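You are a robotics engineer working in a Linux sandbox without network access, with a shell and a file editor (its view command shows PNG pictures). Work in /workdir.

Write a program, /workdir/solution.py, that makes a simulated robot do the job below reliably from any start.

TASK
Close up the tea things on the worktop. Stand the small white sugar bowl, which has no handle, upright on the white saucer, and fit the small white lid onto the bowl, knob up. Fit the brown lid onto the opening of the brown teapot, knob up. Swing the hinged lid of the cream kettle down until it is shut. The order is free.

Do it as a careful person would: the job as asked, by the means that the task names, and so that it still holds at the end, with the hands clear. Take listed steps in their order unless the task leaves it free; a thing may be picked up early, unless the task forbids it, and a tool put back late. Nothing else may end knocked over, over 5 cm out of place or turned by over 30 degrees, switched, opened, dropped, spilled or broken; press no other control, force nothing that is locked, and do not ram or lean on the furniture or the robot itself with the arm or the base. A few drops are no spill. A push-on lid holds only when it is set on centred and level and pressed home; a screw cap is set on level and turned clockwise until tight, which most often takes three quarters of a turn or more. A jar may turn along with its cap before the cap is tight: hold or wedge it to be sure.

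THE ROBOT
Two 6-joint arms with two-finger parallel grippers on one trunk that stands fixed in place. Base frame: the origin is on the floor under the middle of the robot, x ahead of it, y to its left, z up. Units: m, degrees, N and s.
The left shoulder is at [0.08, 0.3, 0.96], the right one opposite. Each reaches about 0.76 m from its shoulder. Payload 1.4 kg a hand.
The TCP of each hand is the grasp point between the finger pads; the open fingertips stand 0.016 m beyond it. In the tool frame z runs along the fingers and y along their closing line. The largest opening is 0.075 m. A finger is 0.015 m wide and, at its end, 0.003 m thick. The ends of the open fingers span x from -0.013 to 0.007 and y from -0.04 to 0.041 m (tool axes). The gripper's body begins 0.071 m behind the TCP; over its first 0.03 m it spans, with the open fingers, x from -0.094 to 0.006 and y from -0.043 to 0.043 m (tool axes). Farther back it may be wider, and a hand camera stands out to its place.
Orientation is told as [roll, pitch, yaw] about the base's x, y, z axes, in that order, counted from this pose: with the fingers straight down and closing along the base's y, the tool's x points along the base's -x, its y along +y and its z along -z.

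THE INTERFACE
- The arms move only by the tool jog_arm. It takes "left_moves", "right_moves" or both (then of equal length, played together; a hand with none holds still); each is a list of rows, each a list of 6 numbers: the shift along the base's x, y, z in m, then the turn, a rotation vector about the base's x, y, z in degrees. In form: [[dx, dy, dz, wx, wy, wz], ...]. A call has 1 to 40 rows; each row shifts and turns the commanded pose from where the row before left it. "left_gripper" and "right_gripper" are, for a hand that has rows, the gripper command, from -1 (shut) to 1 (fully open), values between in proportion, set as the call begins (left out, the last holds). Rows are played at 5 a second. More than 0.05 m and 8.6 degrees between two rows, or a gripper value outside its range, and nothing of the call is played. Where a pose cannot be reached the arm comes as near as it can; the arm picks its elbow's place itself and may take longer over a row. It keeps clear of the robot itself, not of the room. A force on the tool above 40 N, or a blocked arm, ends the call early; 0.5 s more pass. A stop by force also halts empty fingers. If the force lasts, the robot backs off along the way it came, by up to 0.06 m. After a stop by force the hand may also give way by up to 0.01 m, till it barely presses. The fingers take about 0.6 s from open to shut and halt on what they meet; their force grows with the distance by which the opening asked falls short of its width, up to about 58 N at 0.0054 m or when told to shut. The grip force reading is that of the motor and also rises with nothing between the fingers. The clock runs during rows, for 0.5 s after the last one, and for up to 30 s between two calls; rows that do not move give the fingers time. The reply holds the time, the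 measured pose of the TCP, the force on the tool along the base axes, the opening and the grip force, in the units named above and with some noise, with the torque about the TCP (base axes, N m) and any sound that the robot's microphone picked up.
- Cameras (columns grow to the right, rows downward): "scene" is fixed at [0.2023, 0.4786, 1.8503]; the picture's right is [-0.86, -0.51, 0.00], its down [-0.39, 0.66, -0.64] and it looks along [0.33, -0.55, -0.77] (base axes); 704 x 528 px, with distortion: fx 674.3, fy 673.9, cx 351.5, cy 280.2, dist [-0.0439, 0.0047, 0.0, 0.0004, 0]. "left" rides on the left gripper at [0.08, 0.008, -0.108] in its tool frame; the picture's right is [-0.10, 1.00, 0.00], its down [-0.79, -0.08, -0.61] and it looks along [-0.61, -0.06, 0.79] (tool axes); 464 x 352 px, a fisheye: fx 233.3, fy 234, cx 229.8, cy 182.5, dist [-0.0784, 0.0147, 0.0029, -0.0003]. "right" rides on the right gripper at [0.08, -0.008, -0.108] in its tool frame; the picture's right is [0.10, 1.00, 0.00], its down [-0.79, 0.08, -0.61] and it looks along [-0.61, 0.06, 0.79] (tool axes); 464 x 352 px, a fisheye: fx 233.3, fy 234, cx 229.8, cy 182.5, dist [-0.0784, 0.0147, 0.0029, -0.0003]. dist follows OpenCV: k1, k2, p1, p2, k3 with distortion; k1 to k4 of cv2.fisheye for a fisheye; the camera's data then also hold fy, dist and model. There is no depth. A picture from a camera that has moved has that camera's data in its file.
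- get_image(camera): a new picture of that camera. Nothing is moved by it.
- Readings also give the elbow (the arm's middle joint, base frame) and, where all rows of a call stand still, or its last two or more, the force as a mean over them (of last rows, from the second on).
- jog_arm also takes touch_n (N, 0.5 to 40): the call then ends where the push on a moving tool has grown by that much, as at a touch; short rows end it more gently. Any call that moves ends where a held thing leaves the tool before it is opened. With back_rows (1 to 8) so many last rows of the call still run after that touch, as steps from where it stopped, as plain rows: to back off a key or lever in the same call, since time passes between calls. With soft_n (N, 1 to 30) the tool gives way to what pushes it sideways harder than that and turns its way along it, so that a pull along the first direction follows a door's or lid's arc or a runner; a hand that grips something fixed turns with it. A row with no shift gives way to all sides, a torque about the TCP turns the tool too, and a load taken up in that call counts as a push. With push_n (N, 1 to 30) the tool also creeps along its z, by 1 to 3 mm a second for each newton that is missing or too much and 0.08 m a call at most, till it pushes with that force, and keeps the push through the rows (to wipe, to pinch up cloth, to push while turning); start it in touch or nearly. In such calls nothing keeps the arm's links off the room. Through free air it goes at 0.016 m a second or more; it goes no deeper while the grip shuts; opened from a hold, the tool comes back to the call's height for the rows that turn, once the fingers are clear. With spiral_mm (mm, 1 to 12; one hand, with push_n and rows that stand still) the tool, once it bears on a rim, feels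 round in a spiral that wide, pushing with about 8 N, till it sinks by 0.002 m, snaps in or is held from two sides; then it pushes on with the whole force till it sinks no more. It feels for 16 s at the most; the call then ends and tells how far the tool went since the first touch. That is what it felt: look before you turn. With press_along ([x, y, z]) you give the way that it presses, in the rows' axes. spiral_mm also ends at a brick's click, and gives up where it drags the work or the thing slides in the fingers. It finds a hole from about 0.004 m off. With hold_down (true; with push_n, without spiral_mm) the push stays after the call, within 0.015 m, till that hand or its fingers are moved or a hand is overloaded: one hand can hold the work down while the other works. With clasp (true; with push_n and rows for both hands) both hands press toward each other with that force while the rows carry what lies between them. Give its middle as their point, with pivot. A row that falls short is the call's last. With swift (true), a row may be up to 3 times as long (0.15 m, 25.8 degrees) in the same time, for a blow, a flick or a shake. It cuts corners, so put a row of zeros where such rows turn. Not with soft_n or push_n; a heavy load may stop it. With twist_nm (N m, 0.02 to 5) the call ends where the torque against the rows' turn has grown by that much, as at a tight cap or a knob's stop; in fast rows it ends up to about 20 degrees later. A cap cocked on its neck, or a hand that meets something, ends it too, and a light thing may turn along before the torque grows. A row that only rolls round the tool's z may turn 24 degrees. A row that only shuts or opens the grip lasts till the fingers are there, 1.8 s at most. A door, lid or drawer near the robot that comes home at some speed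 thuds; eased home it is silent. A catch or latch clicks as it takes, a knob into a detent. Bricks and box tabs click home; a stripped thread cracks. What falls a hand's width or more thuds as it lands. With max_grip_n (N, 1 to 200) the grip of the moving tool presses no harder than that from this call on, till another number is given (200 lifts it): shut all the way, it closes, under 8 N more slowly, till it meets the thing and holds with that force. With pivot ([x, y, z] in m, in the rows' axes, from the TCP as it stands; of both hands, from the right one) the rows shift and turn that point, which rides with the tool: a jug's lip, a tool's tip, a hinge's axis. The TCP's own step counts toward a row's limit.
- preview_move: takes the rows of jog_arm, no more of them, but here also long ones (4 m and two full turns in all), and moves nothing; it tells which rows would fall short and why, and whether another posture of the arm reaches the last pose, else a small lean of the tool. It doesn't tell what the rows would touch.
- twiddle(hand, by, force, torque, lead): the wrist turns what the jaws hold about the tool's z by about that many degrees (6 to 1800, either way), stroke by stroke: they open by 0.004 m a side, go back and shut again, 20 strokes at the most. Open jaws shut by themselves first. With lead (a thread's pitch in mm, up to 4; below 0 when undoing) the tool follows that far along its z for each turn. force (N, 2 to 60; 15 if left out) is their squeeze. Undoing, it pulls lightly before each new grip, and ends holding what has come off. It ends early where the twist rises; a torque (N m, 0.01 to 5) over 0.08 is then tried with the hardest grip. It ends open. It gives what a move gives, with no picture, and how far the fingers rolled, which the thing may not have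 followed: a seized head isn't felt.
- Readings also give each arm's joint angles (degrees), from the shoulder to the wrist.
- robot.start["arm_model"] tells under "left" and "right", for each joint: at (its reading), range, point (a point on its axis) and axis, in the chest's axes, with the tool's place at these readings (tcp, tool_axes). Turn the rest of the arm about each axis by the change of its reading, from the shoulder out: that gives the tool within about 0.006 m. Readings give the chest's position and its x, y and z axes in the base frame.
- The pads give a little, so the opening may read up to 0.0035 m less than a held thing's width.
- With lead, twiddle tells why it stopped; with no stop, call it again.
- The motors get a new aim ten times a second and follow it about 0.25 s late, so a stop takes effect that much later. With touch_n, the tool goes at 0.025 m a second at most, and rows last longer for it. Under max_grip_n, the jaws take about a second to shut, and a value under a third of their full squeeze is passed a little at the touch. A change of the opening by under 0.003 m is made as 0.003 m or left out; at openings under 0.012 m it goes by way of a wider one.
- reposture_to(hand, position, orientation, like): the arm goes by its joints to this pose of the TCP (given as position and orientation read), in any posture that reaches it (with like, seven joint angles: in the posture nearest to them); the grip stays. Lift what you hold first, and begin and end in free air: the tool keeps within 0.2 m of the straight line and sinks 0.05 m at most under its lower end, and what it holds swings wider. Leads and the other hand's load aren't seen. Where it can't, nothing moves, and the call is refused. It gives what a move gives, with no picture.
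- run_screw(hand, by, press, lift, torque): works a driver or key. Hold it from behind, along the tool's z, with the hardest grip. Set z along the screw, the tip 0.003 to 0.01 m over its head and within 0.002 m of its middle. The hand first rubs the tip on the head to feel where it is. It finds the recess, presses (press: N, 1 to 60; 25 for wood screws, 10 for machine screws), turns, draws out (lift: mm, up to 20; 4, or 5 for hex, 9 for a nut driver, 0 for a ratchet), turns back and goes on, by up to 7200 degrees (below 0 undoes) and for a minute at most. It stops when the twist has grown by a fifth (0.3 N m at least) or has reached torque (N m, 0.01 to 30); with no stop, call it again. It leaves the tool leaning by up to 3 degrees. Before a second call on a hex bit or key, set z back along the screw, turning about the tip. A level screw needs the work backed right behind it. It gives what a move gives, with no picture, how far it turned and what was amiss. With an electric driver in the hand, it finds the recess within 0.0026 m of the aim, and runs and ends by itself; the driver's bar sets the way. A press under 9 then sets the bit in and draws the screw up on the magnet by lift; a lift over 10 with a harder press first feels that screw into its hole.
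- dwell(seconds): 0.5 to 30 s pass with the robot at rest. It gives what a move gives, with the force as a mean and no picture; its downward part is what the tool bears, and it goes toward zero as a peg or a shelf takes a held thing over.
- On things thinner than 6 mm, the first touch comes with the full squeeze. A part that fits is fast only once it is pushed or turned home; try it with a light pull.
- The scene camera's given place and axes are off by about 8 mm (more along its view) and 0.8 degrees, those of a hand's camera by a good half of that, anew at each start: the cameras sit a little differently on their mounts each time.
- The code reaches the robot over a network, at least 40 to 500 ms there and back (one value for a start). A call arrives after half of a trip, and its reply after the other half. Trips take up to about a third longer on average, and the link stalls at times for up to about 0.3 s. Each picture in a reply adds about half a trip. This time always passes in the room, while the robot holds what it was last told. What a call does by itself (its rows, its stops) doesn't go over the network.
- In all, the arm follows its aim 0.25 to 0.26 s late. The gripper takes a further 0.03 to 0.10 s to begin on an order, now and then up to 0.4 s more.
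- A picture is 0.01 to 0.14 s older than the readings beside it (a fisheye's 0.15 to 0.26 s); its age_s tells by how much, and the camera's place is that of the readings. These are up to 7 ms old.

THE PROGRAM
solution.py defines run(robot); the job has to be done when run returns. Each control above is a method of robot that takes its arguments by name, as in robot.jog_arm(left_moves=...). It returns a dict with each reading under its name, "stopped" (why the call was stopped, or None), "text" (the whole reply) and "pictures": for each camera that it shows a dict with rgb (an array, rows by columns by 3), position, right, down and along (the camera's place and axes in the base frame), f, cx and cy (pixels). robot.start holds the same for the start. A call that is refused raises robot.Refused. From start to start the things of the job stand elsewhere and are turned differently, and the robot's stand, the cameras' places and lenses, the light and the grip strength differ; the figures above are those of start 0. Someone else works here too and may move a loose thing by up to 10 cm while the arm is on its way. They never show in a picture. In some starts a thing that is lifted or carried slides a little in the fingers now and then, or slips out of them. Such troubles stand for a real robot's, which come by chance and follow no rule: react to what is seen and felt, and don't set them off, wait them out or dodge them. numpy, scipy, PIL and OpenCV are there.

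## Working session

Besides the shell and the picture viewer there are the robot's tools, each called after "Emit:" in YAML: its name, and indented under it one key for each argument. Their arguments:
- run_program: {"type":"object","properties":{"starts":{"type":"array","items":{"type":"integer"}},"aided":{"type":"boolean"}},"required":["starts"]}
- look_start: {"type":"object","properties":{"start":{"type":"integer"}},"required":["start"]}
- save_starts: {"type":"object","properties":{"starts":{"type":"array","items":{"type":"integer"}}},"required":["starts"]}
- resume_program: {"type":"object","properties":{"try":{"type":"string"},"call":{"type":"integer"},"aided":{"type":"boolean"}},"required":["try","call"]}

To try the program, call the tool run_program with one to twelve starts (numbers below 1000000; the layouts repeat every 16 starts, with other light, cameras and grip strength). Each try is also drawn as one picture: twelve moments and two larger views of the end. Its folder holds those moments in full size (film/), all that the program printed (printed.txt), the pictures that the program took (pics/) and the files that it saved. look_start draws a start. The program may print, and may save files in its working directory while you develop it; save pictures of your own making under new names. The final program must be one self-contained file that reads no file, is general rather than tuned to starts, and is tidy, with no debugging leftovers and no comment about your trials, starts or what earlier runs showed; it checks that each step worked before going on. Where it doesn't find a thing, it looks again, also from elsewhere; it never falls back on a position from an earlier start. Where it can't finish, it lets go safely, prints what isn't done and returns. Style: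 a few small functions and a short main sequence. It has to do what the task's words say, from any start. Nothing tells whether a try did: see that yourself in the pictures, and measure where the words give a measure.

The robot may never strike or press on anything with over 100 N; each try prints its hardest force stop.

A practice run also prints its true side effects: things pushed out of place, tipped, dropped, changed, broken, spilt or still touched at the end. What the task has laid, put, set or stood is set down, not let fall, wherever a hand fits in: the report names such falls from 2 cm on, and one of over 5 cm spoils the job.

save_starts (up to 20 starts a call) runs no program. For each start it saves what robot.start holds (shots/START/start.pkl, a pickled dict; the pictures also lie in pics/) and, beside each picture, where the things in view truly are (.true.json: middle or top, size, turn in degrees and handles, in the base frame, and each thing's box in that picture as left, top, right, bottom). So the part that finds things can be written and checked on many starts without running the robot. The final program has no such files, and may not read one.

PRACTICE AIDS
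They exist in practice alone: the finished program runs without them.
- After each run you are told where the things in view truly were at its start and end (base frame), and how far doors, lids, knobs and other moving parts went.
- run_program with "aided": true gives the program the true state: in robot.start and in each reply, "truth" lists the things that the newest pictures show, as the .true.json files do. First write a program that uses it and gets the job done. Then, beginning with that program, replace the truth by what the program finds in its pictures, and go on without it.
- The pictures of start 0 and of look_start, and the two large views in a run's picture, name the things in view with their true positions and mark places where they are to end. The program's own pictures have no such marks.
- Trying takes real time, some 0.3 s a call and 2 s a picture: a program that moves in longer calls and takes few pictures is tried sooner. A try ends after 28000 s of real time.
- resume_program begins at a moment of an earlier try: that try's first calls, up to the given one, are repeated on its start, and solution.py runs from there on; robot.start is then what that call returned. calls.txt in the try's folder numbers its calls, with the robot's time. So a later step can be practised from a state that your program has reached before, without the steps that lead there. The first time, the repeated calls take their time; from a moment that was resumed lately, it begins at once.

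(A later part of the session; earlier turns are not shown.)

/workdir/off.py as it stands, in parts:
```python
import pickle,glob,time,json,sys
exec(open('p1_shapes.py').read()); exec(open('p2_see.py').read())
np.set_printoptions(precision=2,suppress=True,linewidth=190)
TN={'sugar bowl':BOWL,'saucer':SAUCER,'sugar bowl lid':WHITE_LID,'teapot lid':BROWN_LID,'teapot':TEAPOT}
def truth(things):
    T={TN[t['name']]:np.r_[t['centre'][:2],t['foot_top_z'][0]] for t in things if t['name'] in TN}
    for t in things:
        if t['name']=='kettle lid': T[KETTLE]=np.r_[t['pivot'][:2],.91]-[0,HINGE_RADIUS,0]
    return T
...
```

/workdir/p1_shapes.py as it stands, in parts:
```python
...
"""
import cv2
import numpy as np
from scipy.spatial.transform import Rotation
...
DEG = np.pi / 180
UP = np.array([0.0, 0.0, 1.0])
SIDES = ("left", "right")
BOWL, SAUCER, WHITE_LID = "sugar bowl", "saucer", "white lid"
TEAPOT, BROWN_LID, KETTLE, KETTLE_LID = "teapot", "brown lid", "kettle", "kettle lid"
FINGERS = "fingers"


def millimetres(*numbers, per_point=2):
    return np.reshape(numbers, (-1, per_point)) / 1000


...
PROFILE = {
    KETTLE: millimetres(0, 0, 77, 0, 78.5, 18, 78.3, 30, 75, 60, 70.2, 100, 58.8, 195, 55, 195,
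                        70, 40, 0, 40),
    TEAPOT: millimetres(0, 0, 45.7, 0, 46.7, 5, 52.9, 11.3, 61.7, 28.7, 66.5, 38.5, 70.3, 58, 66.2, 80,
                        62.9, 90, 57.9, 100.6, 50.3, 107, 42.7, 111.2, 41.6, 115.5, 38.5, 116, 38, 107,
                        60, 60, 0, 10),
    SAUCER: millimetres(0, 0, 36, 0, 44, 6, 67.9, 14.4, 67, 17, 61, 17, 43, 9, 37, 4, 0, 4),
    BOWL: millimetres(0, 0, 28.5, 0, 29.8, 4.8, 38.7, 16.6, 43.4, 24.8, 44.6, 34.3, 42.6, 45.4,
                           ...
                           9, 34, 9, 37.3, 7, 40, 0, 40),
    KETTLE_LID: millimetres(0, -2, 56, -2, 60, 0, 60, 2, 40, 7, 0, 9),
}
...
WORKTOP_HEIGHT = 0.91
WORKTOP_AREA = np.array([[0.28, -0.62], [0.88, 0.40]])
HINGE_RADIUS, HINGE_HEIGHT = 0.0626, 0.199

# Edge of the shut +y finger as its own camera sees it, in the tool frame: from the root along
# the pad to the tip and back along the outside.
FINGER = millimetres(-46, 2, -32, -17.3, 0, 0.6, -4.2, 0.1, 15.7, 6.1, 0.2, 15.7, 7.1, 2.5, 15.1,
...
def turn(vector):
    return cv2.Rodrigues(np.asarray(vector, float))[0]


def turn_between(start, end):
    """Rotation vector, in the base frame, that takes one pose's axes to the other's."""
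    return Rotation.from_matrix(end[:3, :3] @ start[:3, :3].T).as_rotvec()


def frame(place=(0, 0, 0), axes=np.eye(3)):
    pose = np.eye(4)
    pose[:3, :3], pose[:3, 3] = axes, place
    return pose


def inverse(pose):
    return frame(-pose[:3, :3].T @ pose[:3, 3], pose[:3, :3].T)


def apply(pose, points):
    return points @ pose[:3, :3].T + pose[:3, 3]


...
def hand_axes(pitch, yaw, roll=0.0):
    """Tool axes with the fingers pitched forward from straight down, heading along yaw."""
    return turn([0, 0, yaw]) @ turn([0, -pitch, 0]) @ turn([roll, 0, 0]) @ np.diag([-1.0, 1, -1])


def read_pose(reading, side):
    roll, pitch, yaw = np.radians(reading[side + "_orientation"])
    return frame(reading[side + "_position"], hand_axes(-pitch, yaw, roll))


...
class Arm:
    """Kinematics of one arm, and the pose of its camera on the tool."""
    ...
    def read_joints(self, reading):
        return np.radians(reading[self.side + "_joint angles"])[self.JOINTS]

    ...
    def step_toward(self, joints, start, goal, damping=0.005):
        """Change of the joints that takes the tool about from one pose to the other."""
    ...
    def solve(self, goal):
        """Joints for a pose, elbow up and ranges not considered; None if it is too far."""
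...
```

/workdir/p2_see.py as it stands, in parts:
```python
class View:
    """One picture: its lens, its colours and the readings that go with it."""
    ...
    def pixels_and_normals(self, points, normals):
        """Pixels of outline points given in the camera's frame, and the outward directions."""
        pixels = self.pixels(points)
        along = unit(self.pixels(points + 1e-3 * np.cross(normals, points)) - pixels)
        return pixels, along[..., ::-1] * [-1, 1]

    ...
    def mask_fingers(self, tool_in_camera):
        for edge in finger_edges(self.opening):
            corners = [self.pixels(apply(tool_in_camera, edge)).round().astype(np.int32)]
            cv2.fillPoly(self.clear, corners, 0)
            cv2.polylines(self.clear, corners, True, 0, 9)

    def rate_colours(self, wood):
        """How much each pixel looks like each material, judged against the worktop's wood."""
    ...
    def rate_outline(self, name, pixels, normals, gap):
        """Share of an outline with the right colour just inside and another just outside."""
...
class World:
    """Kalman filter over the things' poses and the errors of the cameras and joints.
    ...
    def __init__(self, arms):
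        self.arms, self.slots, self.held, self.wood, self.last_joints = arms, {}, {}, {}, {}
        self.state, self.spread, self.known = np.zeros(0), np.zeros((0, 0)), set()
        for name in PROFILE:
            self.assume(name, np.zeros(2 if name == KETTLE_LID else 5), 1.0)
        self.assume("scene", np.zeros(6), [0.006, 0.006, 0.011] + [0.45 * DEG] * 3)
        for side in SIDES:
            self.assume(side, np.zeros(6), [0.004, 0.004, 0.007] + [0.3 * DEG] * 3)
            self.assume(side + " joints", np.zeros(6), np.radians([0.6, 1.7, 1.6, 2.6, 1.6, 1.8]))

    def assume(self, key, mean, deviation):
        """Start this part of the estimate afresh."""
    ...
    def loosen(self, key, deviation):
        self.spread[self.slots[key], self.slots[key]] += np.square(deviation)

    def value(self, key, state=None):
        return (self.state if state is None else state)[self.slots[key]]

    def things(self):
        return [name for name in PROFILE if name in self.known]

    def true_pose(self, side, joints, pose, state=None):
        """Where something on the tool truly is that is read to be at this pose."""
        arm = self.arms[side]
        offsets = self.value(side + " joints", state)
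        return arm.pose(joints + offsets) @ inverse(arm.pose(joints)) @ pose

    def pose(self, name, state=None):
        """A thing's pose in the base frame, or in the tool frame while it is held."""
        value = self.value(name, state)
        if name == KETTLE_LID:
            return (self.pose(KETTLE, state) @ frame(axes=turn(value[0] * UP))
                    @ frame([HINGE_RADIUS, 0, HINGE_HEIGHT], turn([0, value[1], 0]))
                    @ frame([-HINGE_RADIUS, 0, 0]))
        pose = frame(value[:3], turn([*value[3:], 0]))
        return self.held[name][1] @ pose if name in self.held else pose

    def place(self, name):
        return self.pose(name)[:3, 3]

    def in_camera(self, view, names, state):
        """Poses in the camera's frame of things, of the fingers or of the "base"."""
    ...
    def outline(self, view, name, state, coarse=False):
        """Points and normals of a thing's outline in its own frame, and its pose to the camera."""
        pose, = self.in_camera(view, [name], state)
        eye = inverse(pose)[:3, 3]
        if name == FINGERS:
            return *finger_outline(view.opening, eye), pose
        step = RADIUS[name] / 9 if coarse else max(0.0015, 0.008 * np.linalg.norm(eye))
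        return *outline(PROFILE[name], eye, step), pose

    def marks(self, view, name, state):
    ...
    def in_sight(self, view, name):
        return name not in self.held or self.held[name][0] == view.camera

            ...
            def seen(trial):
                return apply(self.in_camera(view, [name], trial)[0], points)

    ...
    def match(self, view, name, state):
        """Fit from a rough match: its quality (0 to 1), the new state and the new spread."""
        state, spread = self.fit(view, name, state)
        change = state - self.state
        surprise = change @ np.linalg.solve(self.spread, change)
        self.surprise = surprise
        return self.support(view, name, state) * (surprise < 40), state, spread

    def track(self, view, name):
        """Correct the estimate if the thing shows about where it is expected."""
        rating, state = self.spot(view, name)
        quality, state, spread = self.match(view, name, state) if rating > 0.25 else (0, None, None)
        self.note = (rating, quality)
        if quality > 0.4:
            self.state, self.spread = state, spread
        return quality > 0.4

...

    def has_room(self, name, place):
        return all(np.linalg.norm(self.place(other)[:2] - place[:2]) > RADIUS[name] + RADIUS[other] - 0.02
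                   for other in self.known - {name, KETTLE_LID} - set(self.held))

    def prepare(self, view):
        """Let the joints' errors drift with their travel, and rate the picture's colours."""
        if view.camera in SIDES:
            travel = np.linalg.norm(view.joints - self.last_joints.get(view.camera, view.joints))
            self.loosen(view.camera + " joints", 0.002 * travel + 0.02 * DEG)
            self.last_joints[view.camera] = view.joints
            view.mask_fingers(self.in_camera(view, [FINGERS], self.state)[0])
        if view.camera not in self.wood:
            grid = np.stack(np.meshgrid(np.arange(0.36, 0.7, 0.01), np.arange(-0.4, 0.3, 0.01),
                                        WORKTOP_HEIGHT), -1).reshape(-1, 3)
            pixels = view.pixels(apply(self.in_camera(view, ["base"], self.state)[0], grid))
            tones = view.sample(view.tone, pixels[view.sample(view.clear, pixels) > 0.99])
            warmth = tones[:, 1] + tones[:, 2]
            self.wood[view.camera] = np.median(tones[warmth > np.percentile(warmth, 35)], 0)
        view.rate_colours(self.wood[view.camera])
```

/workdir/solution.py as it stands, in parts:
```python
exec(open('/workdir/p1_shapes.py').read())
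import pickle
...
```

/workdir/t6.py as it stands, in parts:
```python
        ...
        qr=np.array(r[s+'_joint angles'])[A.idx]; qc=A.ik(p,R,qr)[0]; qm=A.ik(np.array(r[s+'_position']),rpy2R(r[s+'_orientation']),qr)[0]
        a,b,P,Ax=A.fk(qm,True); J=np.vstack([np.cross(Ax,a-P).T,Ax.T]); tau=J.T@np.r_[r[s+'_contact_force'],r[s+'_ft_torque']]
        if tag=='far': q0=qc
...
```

View /workdir/v/a.png

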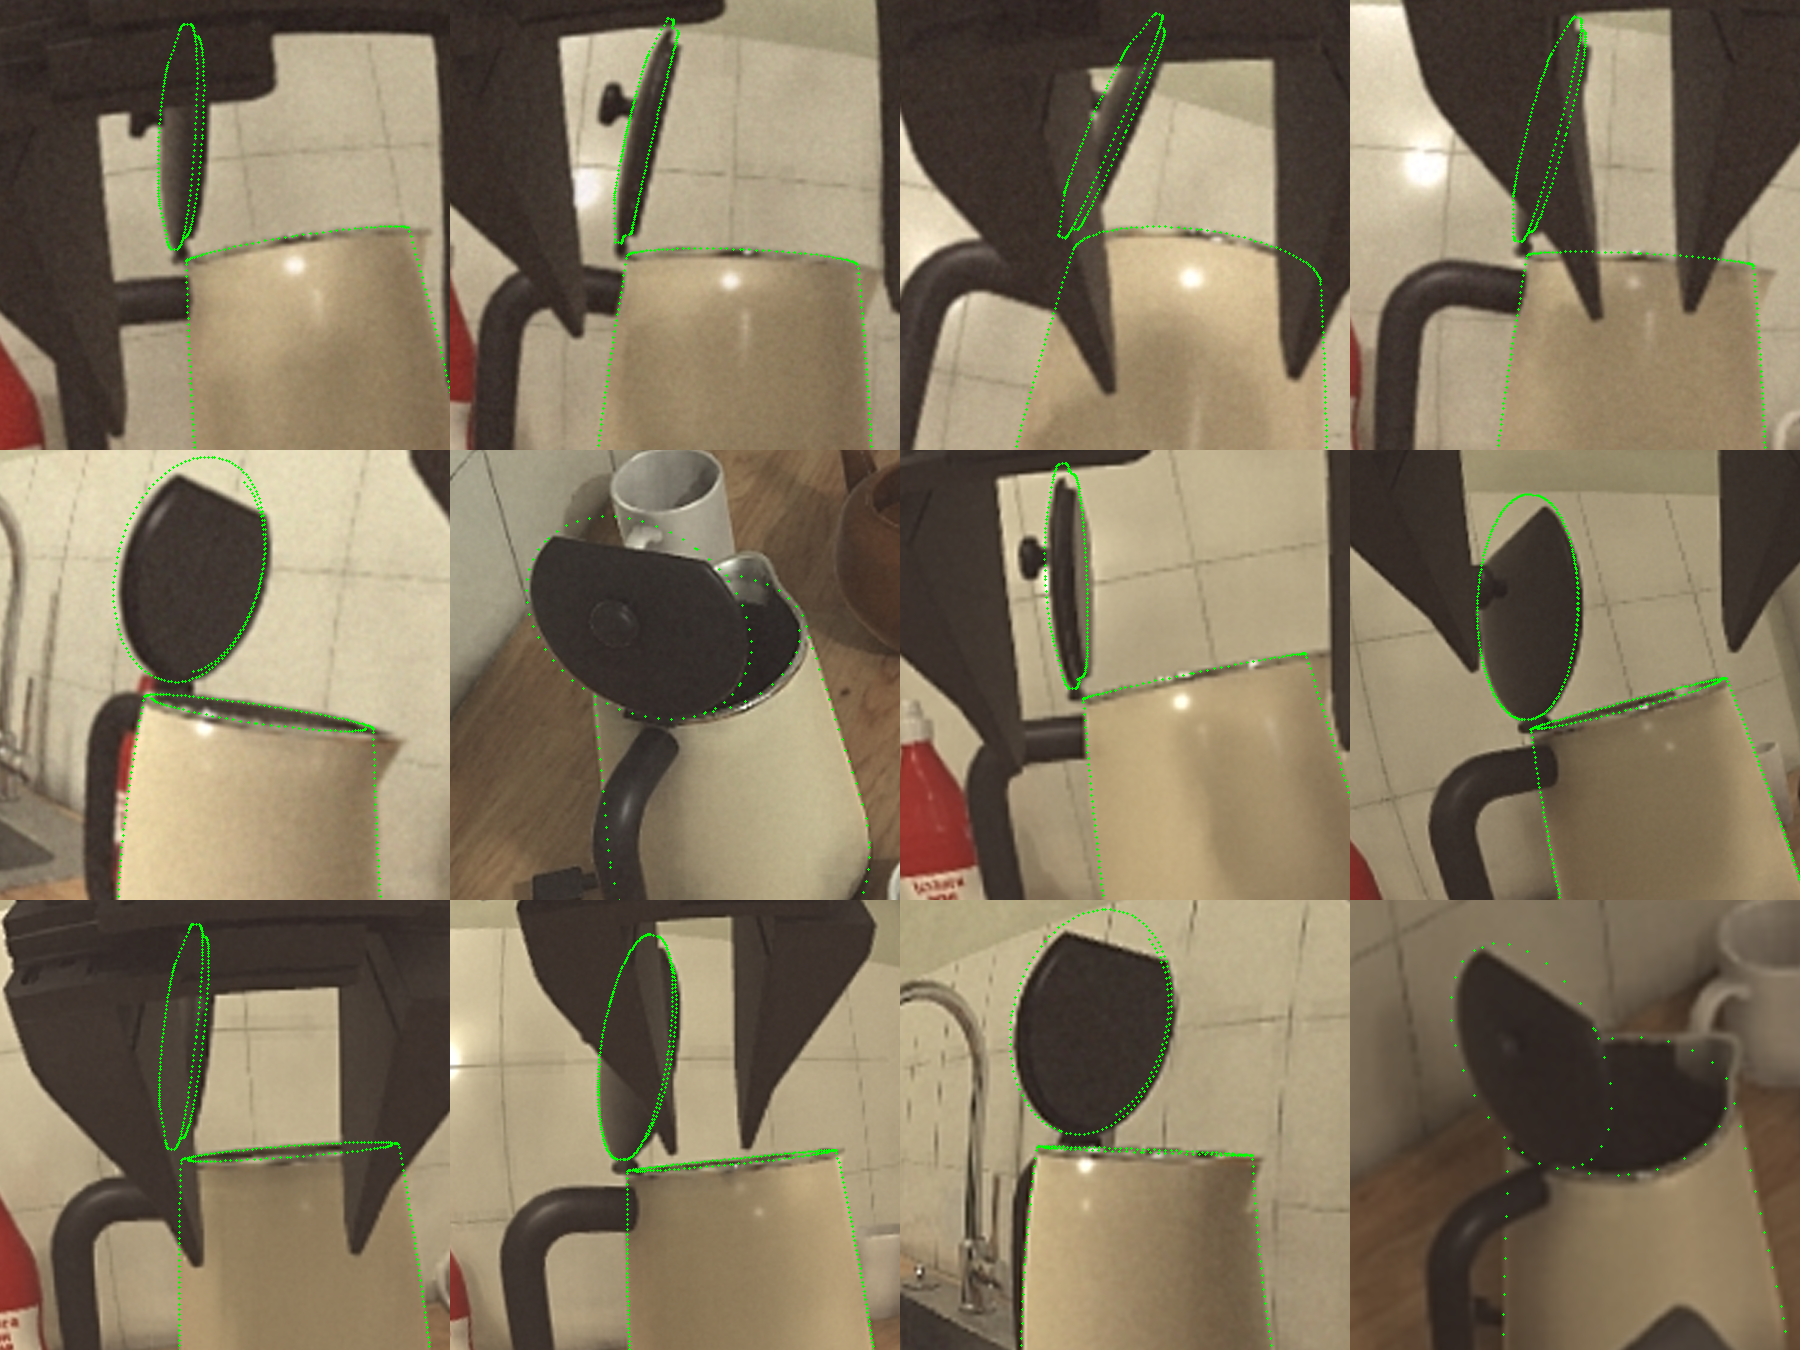

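```bash
cd /workdir && python - <<'EOF'
s=open('p1_shapes.py').read()
s=s.replace("millimetres(0, -2, 56, -2, 60, 0, 60, 2, 40, 7, 0, 9)","millimetres(0, -5, 54, -5, 59, -2, 59, 1, 40, 5.5, 0, 8)")
s=s.replace("67, 17, 61, 17, 43, 9, 37, 4, 0, 4","66.5, 17.3, 38, 4, 0, 4")
s=s.replace("WORKTOP_AREA = np.array([[0.28, -0.62], [0.88, 0.40]])\n","""WORKTOP_TILES = [(x, y) for x in np.arange(0.38, 0.82, 0.13) for y in np.arange(-0.5, 0.35, 0.13)]
""")
s=s.replace("HINGE_RADIUS, HINGE_HEIGHT = 0.0626, 0.199\n","""HINGE_RADIUS, HINGE_HEIGHT, KETTLE_LID_FRONT = 0.0626, 0.199, -0.042
""")
s+='''
    def reaches(self, goal, elbow=24 * DEG):
        joints = self.solve(goal)
        return (joints is not None and joints[2] > elbow
                and np.all((joints > self.low + 5 * DEG) & (joints < self.high - 5 * DEG)))

    def pointing_at(self, place, pitch):
        """Pose with the fingers in the arm's own upright plane."""
        return frame(place, hand_axes(pitch, self.heading(place)))

    def least_pitch(self, *places):
        """How far forward the fingers must point to get to all these places."""
        for pitch in np.radians(np.arange(30, 105, 2)):
            if all(self.reaches(self.pointing_at(place, pitch)) for place in places):
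                return pitch
        return np.inf
'''
open('p1_shapes.py','w').write(s)

s=open('p2_see.py').read()
s=s.replace('''        return *outline(PROFILE[name], eye, step), pose
''','''        points, normals = outline(PROFILE[name], eye, step)
        keep = points[:, 0] > (KETTLE_LID_FRONT if name == KETTLE_LID else -1)
        return points[keep], normals[keep], pose
''')
a=s.index('    def has_room(')
s=s[:a]+'''    def search_kettle_lid(self, view, bearings, angles):
        """Find the kettle's lid among these bearings of its hinge and angles."""
        before, rough = (self.state.copy(), self.spread.copy()), []
        for guess in itertools.product(bearings, angles):
            self.state[self.slots[KETTLE_LID]] = guess
            points, normals, pose = self.outline(view, KETTLE_LID, self.state, coarse=True)
            pixels, normals = view.pixels_and_normals(apply(pose, points), normals @ pose[:3, :3].T)
            rough.append((view.rate_outline(KETTLE_LID, pixels, normals, 3), guess))
        found = []
        for rating, guess in sorted(rough, reverse=True)[:3]:
            self.assume(KETTLE_LID, guess, [4 * DEG, 4 * DEG])
            found.append((rating, *self.match(view, KETTLE_LID, self.state)))
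        self.note = [(round(f[0], 2), round(f[1], 2), self.value(KETTLE_LID, f[2]) / DEG) for f in found]
        return self.adopt(KETTLE_LID, found, before)

    def adopt(self, name, found, before):
        """Take the best of several matches, if it is good enough."""
        rating, quality, *after = max(found, key=lambda match: match[0] * match[1], default=(0, 0))
        good = rating * quality > 0.25
        self.state, self.spread = after if good else before
        (self.known.add if good else self.known.discard)(name)
        return good

    def observe(self, view):
        """Correct the estimate from all known things; returns those that were seen."""
        seen, self.notes = set(), {}
        for name in self.things():
            if self.in_sight(view, name):
                if name != KETTLE_LID:
                    self.loosen(name, [5e-4] * 3 + [DEG] * 2 if name in self.held else [2e-4] * 2 + [0] * 3)
                self.note = None
                if self.track(view, name):
                    seen.add(name)
                self.notes[name] = self.note
        return seen

'''+s[a:]
a=s.index('            quality, state, spread = self.match(view, name, state)\n            found.append'); b=s.index('    def search_kettle_lid')
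s=s[:a]+'''            found.append((rating, *self.match(view, name, state)))
        self.note = [(round(f[0], 2), round(f[1], 2), self.value(name, f[2])[:2]) for f in found]
        return self.adopt(name, found, before)

'''+s[b:]
s=s.replace("return [name for name in PROFILE if name in self.known]","return [name for name in CLEAREST_FIRST if name in self.known]")
s=s.replace('''            view.mask_fingers(self.in_camera(view, [FINGERS], self.state)[0])
''','')
s=s.replace('''        view.rate_colours(self.wood[view.camera])
''','''        view.rate_colours(self.wood[view.camera])
        if view.camera in SIDES:
            if view.camera not in self.aligned and view.opening > 0.03 and self.track(view, FINGERS):
                self.aligned.add(view.camera)
            view.mask_fingers(self.in_camera(view, [FINGERS], self.state)[0])
''')
s=s.replace('''self.state, self.spread, self.known = np.zeros(0), np.zeros((0, 0)), set()''','''self.state, self.spread, self.known, self.aligned = np.zeros(0), np.zeros((0, 0)), set(), set()''')
open('p2_see.py','w').write(s)
s=open('p1_shapes.py').read()
s=s.replace('FINGERS = "fingers"\n','FINGERS = "fingers"\nCLEAREST_FIRST = (SAUCER, BOWL, WHITE_LID, TEAPOT, BROWN_LID, KETTLE, KETTLE_LID)\n',1).replace('import cv2\n','import itertools\n\nimport cv2\n',1)
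open('p1_shapes.py','w').write(s)
EOF
cat > p3_hand.py <<'EOF'


class Setback(Exception):
    """A step did not go as planned."""


class Hand:
    """Moves one arm to true poses, allowing for the errors and the lag of its joints."""

    SAG = np.radians([0, -0.8, 0.2, 0, 0, 0])

    def __init__(self, robot, world, side):
        self.robot, self.world, self.side, self.arm = robot, world, side, world.arms[side]
        self.reading, self.lag = robot.start, self.SAG
        self.aim = read_pose(self.reading, side)
        self.goal = self.pose()

    @property
    def joints(self):
        return self.arm.read_joints(self.reading)

    @property
    def opening(self):
        return self.reading[self.side + "_gripper_width"]

    def pose(self):
        return self.world.true_pose(self.side, self.joints, read_pose(self.reading, self.side))

    def view(self):
        picture = self.robot.get_image(camera=self.side)["pictures"][self.side]
        return View(self.side, picture, self.joints, self.opening)

    def jog(self, rows, **options):
        """Play rows of jog_arm; tells whether they were played to the end."""
        for first in range(0, len(rows), 40):
            self.reading = self.robot.jog_arm(**{self.side + "_moves": rows[first:first + 40]}, **options)
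            if self.reading["stopped"] or "out of reach" in self.reading["text"]:
                self.aim, self.lag = read_pose(self.reading, self.side), self.SAG
                return False
        return True

    def grip(self, opening):
        self.jog([[0.0] * 6] * 4, **{self.side + "_gripper": 2 * opening / FULL_OPENING - 1})

    def move(self, *goals, step=0.025):
        """Go through true poses in straight lines, so far in each row."""
        rows, solutions = [], [self.arm.solve(goal) for goal in goals]
        if any(joints is None for joints in solutions):
            raise Setback("out of reach")
        for joints in solutions:
            joints = joints - self.world.value(self.side + " joints") + self.lag
            aim = self.arm.pose(np.clip(joints, self.arm.low + DEG, self.arm.high - DEG))
            shift, turning = (aim - self.aim)[:3, 3], np.degrees(turn_between(self.aim, aim))
            count = int(max(np.linalg.norm(shift) / step, np.linalg.norm(turning) / (240 * step))) + 1
            rows += [(np.r_[shift, turning] / count).tolist()] * count
            self.aim = aim
        self.goal, self.offsets = goals[-1], self.world.value(self.side + " joints")
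        if not self.jog(rows + [[0.0] * 6] * 2):
            raise Setback("the arm was stopped")

    def travel(self, *goals, step=0.025):
        self.lag = self.SAG
        self.move(*goals, step=step)

    def nudge(self, goal):
        """A short, slow move that makes up for how far the last one fell short."""
        now = self.arm.pose(self.joints + self.offsets) @ inverse(self.arm.pose(self.joints))
        short = self.arm.step_toward(self.joints, now @ read_pose(self.reading, self.side), self.goal, 0.02)
        self.lag = np.clip(self.lag + 0.8 * short, -3 * DEG, 3 * DEG)
        self.move(goal, step=0.005)
EOF
cat > p4_job.py <<'EOF'


class Workplace:
    """The two hands and the cameras, and the ways to look for things with them."""

    def __init__(self, robot):
        self.robot = robot
        self.world = World({side: Arm(robot.start, side) for side in SIDES})
        self.hands = [Hand(robot, self.world, side) for side in SIDES]

    def look(self, hand=None):
        """Take a picture with a hand's camera, or with the scene's, and learn from it."""
        view = hand.view() if hand else View("scene", self.robot.get_image(camera="scene")["pictures"]["scene"])
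        self.world.prepare(view)
        view.seen = self.world.observe(view)
        return view

    def search(self, view, names):
        for name in names:
            if name == KETTLE_LID:
                if KETTLE in self.world.known:
                    self.world.search_kettle_lid(view, np.radians(range(0, 360, 10)), np.radians(range(50, 100, 10)))
            else:
                self.world.search(view, name, WORKTOP_TILES, 0.03)

    def survey(self):
        """Look for all that is not known yet: from above, then through the hands' cameras."""
        for hand in [None] + self.hands:
            if hand:
                hand.travel(overview(hand))
            view = self.look(hand)
            self.search(view, [name for name in CLEAREST_FIRST if name not in self.world.known])
            if hand:
                hand.travel(rest(hand))

    def keep_in_sight(self, hand, name):
        """Look at a thing; if it has been moved, find it again and return False."""
        view = self.look(hand)
        if name in view.seen:
            return True
        x, y = self.world.place(name)[:2]
        nearby = [(x + dx, y + dy) for dx in np.arange(-0.1, 0.11, 0.05) for dy in np.arange(-0.1, 0.11, 0.05)]
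        if not (self.world.search(view, name, nearby, 0.012)
                or self.world.search(self.look(), name, nearby, 0.012)):
            raise Setback(f"lost sight of the {name}")
        return False


def rest(hand):
    return hand.arm.pointing_at(np.array(REST[hand.side]), 32 * DEG)


def overview(hand):
    return hand.arm.pointing_at(np.array(OVERVIEW[hand.side]), 32 * DEG)


def raised(pose, height):
    return frame(height * UP) @ pose


def miss(pose, goal):
    """Level distance and height of one pose from another."""
    gap = (pose - goal)[:3, 3]
    return np.hypot(*gap[:2]), gap[2]


def rise(hand):
    """From wherever it starts, take a hand up to its resting place."""
    x, y, z = hand.pose()[:3, 3]
    if z < 1.0:
        hand.travel(hand.arm.pointing_at(np.array([x - 0.03, y, 1.03]), 20 * DEG))
    hand.travel(rest(hand))


def grip_point(world, hand, name, place):
    """Where to pinch a thing standing at a place: a lid's knob, or the side of the bowl's rim."""
    radius, height = PINCH[name]
    sideways = turn(hand.arm.heading(world.place(name)) * UP)[:, 1]
    room = [min(np.linalg.norm(world.place(name) + sign * radius * sideways - world.place(other))
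                for other in (KETTLE, TEAPOT)) for sign in (1, -1)]
    sign = 1 if room[0] > room[1] else -1
    heading = hand.arm.heading(place) + sign * np.arcsin(radius / np.linalg.norm((place - hand.arm.points[0])[:2]))
    return place + turn(heading * UP) @ [0, sign * radius, height]


def seat(world, name):
    base, height = SEAT[name]
    return world.place(base) + height * UP


def choose_hand(shop, name):
    """The hand that can carry a thing with its fingers most nearly straight down, and their pitch."""
    world, options = shop.world, []
    for hand in shop.hands:
        ends = [grip_point(world, hand, name, place) for place in (world.place(name), seat(world, name))]
        top = max(end[2] for end in ends) + 0.035
        options.append((hand.arm.least_pitch(*ends, *(np.r_[end[:2], top] for end in ends)), hand))
    pitch, hand = min(options, key=lambda option: option[0])
    if pitch > 66 * DEG:
        raise Setback(f"the {name} or its place is out of reach")
    return hand, pitch


def pick_up(shop, hand, name, pitch):
    """Come down on a thing in stages, looking at each, and pinch it."""
    world = shop.world

    def grasp():
        return hand.arm.pointing_at(grip_point(world, hand, name, world.place(name)), pitch) @ frame(-PAD)

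    hand.travel(overview(hand))
    hand.grip(0.045 if name != BOWL else 0.032)
    heights = []
    for _ in range(20):
        if not shop.keep_in_sight(hand, name) or not heights:
            heights = [0.045, 0.022, 0.008, 0.0]
            above = raised(grasp(), heights.pop(0))
            level = max(above[2, 3], hand.pose()[2, 3])
            hand.travel(raised(hand.pose(), level - hand.pose()[2, 3]), above)
            height = 0.045
            continue
        off, high = miss(hand.pose(), raised(grasp(), height))
        if height == 0 and off < 0.002 and abs(high) < 0.002:
            break
        if off < 0.005 and height > 0:
            height = heights.pop(0) if len(heights) > 1 else 0.0
        world.loosen(name, [0.001, 0.001, 0, 0, 0])
        hand.nudge(raised(grasp(), height))
    else:
        raise Setback(f"could not get the fingers round the {name}")
    hand.grip(0)
    if hand.opening < 0.002:
        raise Setback(f"missed the {name}")
    world.held[name] = hand.side, inverse(hand.pose()) @ world.pose(name)
    world.assume(name, np.zeros(5), [0.003] * 3 + [5 * DEG] * 2)


def holding_at(world, hand, name, place, pitch):
    """Tool pose that has the held thing upright at a place."""
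    held = world.pose(name)
    axes = hand_axes(pitch, hand.arm.heading(place))
    for _ in range(2):
        axes = hand_axes(pitch, hand.arm.heading(place - axes @ held[:3, 3]))
    levelling = np.cross(axes @ held[:3, 2], UP)
    axes = turn(levelling * min(1, 12 * DEG / (np.linalg.norm(levelling) + 1e-9))) @ axes
    return frame(place - axes @ held[:3, 3], axes)


def set_down(shop, hand, name, pitch):
    """Carry the held thing over its seat and lower it in stages, centring it at each."""
    world, base = shop.world, SEAT[name][0]

    def over_seat(height):
        return holding_at(world, hand, name, seat(world, name) + height * UP, pitch)

    def check_hold():
        if hand.opening < 0.002:
            raise Setback(f"the {name} slipped out")

    hand.travel(raised(hand.pose(), 0.03), step=0.01)
    shop.look(hand)
    check_hold()
    level = max(over_seat(0.035)[2, 3], hand.pose()[2, 3])
    hand.travel(raised(hand.pose(), level - hand.pose()[2, 3]), step=0.015)
    shop.look(hand)
    hand.travel(raised(over_seat(0), level - over_seat(0)[2, 3]), step=0.015)
    stages, stage = [0.035, 0.022, 0.013, -0.003], 0
    for _ in range(25):
        check_hold()
        if not shop.keep_in_sight(hand, base):
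            stage = 0
            hand.travel(raised(hand.pose(), 0.02), over_seat(stages[0]), step=0.015)
            continue
        off, high = miss(hand.pose() @ world.pose(name), frame(seat(world, name)))
        if stage == 3 and high < 0.0015:
            break
        if stage < 3 and off < (0.004, 0.003, 0.0012)[stage]:
            stage += 1
        hand.nudge(over_seat(stages[stage]))
    else:
        raise Setback(f"could not seat the {name}")
    let_go(shop, hand, name)


def let_go(shop, hand, name):
    world = shop.world
    place = (hand.pose() @ world.pose(name))[:3, 3]
    hand.grip(hand.opening + 0.02)
    del world.held[name]
    world.assume(name, [*place, 0, 0], [0.003] * 3 + [3 * DEG] * 2)
    hand.travel(raised(hand.pose(), 0.035), step=0.008)
    shop.look(hand)


def put_on(shop, name):
    hand, pitch = choose_hand(shop, name)
    pick_up(shop, hand, name, pitch)
    set_down(shop, hand, name, pitch)
    hand.travel(overview(hand))
    hand.grip(FULL_OPENING)
    shop.look(hand)
    hand.travel(rest(hand))


def shut_kettle(shop):
    """Sweep the side of the shut fingers along the lid's arc, then press on it."""
    world = shop.world
    hinge_side = turn(world.value(KETTLE_LID)[0] * UP)[:, 0]
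    hand = max(shop.hands, key=lambda hand: hinge_side @ hand.arm.points[0])

    def touching(angle, gap, back=0.0):
        lid = world.kettle_lid_pose(world.value(KETTLE_LID)[0], angle)
        near = np.sign(lid[:3, 1] @ (hand.arm.points[0] - lid[:3, 3]))
        place = apply(lid, np.array([-0.018, near * (0.046 + back), 0.011 + gap]))
        return hand.arm.pointing_at(place, hand.arm.least_pitch(place))

    hand.travel(overview(hand))
    for back in (0.14, 0.06):
        hand.travel(touching(world.value(KETTLE_LID)[1], 0.025, back))
        shop.look(hand)
    hand.grip(0)
    angle = world.value(KETTLE_LID)[1]
    hand.travel(touching(angle, 0.025))
    shop.look(hand)
    for goal in np.linspace(angle, 0, 9):
        hand.travel(touching(goal, 0), step=0.008)
        world.assume(KETTLE_LID, [world.value(KETTLE_LID)[0], goal], [DEG, 10 * DEG])
        shop.look(hand)
    for depth in (0.01, 0.02, 0.03):
        hand.travel(touching(0, -depth), step=0.005)
        shop.look(hand)
    hand.travel(touching(0, 0.02), touching(0, 0.03, 0.08), step=0.01)
    hand.grip(FULL_OPENING)
    shop.look(hand)
    hand.travel(overview(hand), rest(hand))


def run(robot):
    shop = Workplace(robot)
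    for hand in shop.hands:
        rise(hand)
    shop.survey()
    shut_kettle(shop)
    for name in (BROWN_LID, BOWL, WHITE_LID):
        put_on(shop, name)
    shop.look()
EOF
python - <<'EOF'
s=open('/workdir/p1_shapes.py').read()
s=s.replace('''
# Edge of the shut +y''','''# What each loose thing goes on, and how high its foot then is over that thing's foot.
SEAT = {BROWN_LID: (TEAPOT, 0.1097), BOWL: (SAUCER, 0.004), WHITE_LID: (BOWL, 0.0575)}
# Where it is pinched, as (radius, height), and the point between the pads that goes there.
PINCH = {BROWN_LID: (0, 0.0356), BOWL: (0.0373, 0.061), WHITE_LID: (0, 0.0316)}
PAD = np.array([0, 0, 0.009])
FULL_OPENING = 0.075
REST = {"left": (0.24, 0.50, 1.08), "right": (0.30, -0.31, 1.10)}
OVERVIEW = {"left": (0.33, 0.20, 1.10), "right": (0.33, -0.24, 1.10)}

# Edge of the shut +y''')
open('/workdir/p1_shapes.py','w').write(s)
s=open('/workdir/p2_see.py').read()
a=s.index('            return (self.pose(KETTLE, state) @ frame(axes'); b=s.index('        pose = frame(value[:3], turn([*value[3:], 0]))')
s=s[:a]+'            return self.kettle_lid_pose(*value, state)\n'+s[b:]
s=s.replace('''    def place(self, name):''','''    def kettle_lid_pose(self, bearing, angle, state=None):
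        hinge = frame(axes=turn(bearing * UP)) @ frame([HINGE_RADIUS, 0, HINGE_HEIGHT], turn([0, angle, 0]))
        return self.pose(KETTLE, state) @ hinge @ frame([-HINGE_RADIUS, 0, 0])

    def place(self, name):''')
open('/workdir/p2_see.py','w').write(s)
EOF
cat > dev.py <<'EOF'


# ---- development hooks (not part of the final program) ----
import pickle, traceback, time, sys
np.set_printoptions(precision=1, suppress=True, linewidth=200)
_TN = {'sugar bowl': BOWL, 'saucer': SAUCER, 'sugar bowl lid': WHITE_LID, 'teapot lid': BROWN_LID, 'teapot': TEAPOT}
_LOG, _F, _S = [], open('trace.txt', 'w'), {'n': 0, 'truth': [], 'pics': 0}
def _say(*a): print(*a, file=_F, flush=True)
def _who():
    return '<'.join([f.name for f in traceback.extract_stack()[::-1] if f.filename.endswith('solution.py') and not f.name.startswith('_') and f.name not in ('jog', 'move', 'run', 'view', '<module>', 'look')][:3])
class _Robot:
    def __init__(self, robot): self.r, self.start, self.Refused = robot, robot.start, robot.Refused
    def __getattr__(self, name):
        def _call(**k):
            r = getattr(self.r, name)(**k); _S['n'] += 1
            if name == 'get_image': _S['truth'] = r.get('truth', []); _S['pics'] += 1
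            elif name != 'preview_move':
                s = 'left' if 'left_moves' in k else 'right' if 'right_moves' in k else k.get('hand', 'left'); extra = [l for l in r['text'].split('\n') if not l.startswith(('left_', 'right_', 'chest', 'time_s'))]
                _say(f"#{_S['n']} t{r['time_s']:.0f} {s[0]} {_who()} p", np.array(r[s + '_position']) * 1000, 'o', np.array(r[s + '_orientation']), f"w{r[s + '_gripper_width'] * 1000:.1f} g{r[s + '_gripper_force']:.0f} F", np.array(r.get(s + '_mean force', r[s + '_contact_force'])), r['stopped'] or '', *extra)
            return r
        return _call
_look = Workplace.look
def _look2(self, hand=None):
    view = _look(self, hand); W = self.world
    _say(f"   look{len(_LOG)} {view.camera[0]}", *[f"{n[:3] if n != KETTLE_LID else 'kl'}{'+' if n in view.seen else '-'}{v[0] * 100:.0f},{v[1] * 100:.0f}" for n, v in W.notes.items() if v and v[0]],
         *([f'klid {W.value(KETTLE_LID) / DEG}'] if 'kettle' in _who() else []), *([f'miss {(hand.pose() - hand.goal)[:3, 3] * 1000}'] if hand else []))
    T = {_TN[t['name']]: t for t in _S['truth'] if t['name'] in _TN}
    for n in W.held:
        if hand and W.held[n][0] == hand.side:
            P = hand.pose() @ W.pose(n); b = SEAT[n][0]
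            _say('      held', n, 'to seat', (P[:3, 3] - seat(W, n)) * 1000, 'tilt', P[:2, 2] / DEG, 'inhand', W.value(n)[:3] * 1000, W.value(n)[3:] / DEG,
                 *(['TRUE', np.r_[np.subtract(T[n]['centre'], T[b]['centre'])[:2], T[n]['foot_top_z'][0] - T[b]['foot_top_z'][0] - SEAT[n][1]] * 1000, T[n]['tilt']] if n in T and b in T else []))
    if 'kettle' in _who(): _say('      TRUE lid', [t['now'] for t in _S['truth'] if t['name'] == 'kettle lid'])
    _LOG.append(dict(camera=view.camera, picture=view.picture, joints=view.joints, opening=view.opening, state=W.state.copy(), spread=W.spread.copy(), known=set(W.known), held=dict(W.held), seen=view.seen, truth=_S['truth'], who=_who(), wood=dict(W.wood)))
    return view
Workplace.look = _look2
for _n in ('search', 'search_kettle_lid'):
    def _wrap(f):
        def _g(self, view, *a):
            r = f(self, view, *a); _say('   SEARCH', view.camera, a[0] if isinstance(a[0], str) else 'kettle lid', r, [(float(a), float(b), (c * (1000 if abs(c).max() < 2 else 1)).round().tolist()) for a, b, c in self.note]); return r
        return _g
    setattr(World, _n, _wrap(getattr(World, _n)))
_init = Setback.__init__
def _init2(self, *a): _say('!! SETBACK', *a, _who()); _init(self, *a)
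Setback.__init__ = _init2
_run = run
def run(robot):
    t0 = time.process_time()
    try: _run(_Robot(robot))
    except Exception: _say(traceback.format_exc()); print(traceback.format_exc()[-400:])
    pickle.dump((robot.start, _LOG), open('log.pkl', 'wb')); print('pics', _S['pics'], 'cpu', round(time.process_time() - t0))
EOF
cat > build.sh <<'EOF'
#!/bin/bash
cd /workdir; cat p1_shapes.py p2_see.py p3_hand.py p4_job.py > solution.py
[ "$1" = dev ] && cat dev.py >> solution.py
python -m py_compile solution.py
EOF
chmod +x build.sh; ./build.sh dev
```

```text
(no output)
```

Emit:
run_program:
  starts: [1]
  aided: true

```text
start 1: the program ran to its end; ended at 92 s after 61 calls; force stops 0; side effects: teapot lid is still touched; picture: runs/007_start1/film.png
truly, at the start (base frame, m): sugar bowl middle [0.55, 0.08, 0.942], turned 90.0 degrees; saucer middle [0.4, -0.098, 0.919], turned -28.0 degrees; sugar bowl lid middle [0.361, 0.118, 0.928], turned 98.0 degrees; teapot lid middle [0.443, -0.309, 0.93], turned 25.0 degrees; teapot middle [0.632, -0.261, 0.969], turned -71.0 degrees; kettle lid middle [0.699, 0.103, 1.166], turned to 81.8 degrees (shut 0.0, open 82.0); top pantry counter drawer middle [0.575, -0.119, 0.778], slid to 0.0 (shut 0.0, open 0.475); sponge middle [0.478, 0.19, 0.926]; mug middle [0.85, -0.182, 0.957], turned 90.0 degrees; kettle middle [0.7, 0.081, 1.008], turned 90.0 degrees; second pantry counter drawer middle [0.575, -0.119, 0.634], slid to 0.0 (shut 0.0, open 0.475)
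truly, at the end (base frame, m): sugar bowl middle [0.55, 0.08, 0.942], turned 90.0 degrees; saucer middle [0.4, -0.098, 0.919], turned -28.0 degrees; sugar bowl lid middle [0.361, 0.118, 0.928], turned 98.0 degrees; teapot lid middle [0.434, -0.309, 1.074], turned 25.0 degrees; teapot middle [0.632, -0.261, 0.969], turned -71.0 degrees; kettle lid middle [0.699, 0.054, 1.112], turned to 2.9 degrees (shut 0.0, open 82.0); top pantry counter drawer middle [0.575, -0.119, 0.778], slid to 0.0 (shut 0.0, open 0.475); sponge middle [0.478, 0.19, 0.926]
truly, parts that move: kettle lid turns from 0 (shut) to 82 (open) degrees: 81.8 at the start, 2.5 to 81.8 on the way, 2.9 at the end; top pantry counter drawer slides from 0 (shut) to 475 (open) mm: 0 at the start, 0 to 0 on the way, 0 at the end; second pantry counter drawer slides from 0 (shut) to 475 (open) mm: 0 at the start, 0 to 0 on the way, 0 at the end; kettle switch turns from 0 (shut) to 14 (open) degrees: 0 at the start, 0 to 0 on the way, 0 at the end
n.py", line 820, in set_down
    hand.travel(raised(over_seat(0), level - over_seat(0)[2, 3]), step=0.015)
    ~~~~~~~~~~~^^^^^^^^^^^^^^^^^^^^^^^^^^^^^^^^^^^^^^^^^^^^^^^^^^^^^^^^^^^^^^
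  File "solution.py", line 647, in travel
    self.move(*goals, step=step)
    ~~~~~~~~~^^^^^^^^^^^^^^^^^^^
  File "solution.py", line 633, in move
    raise Setback("out of reach")
<run_path>.Setback: out of reach

pics 26 cpu 14
```

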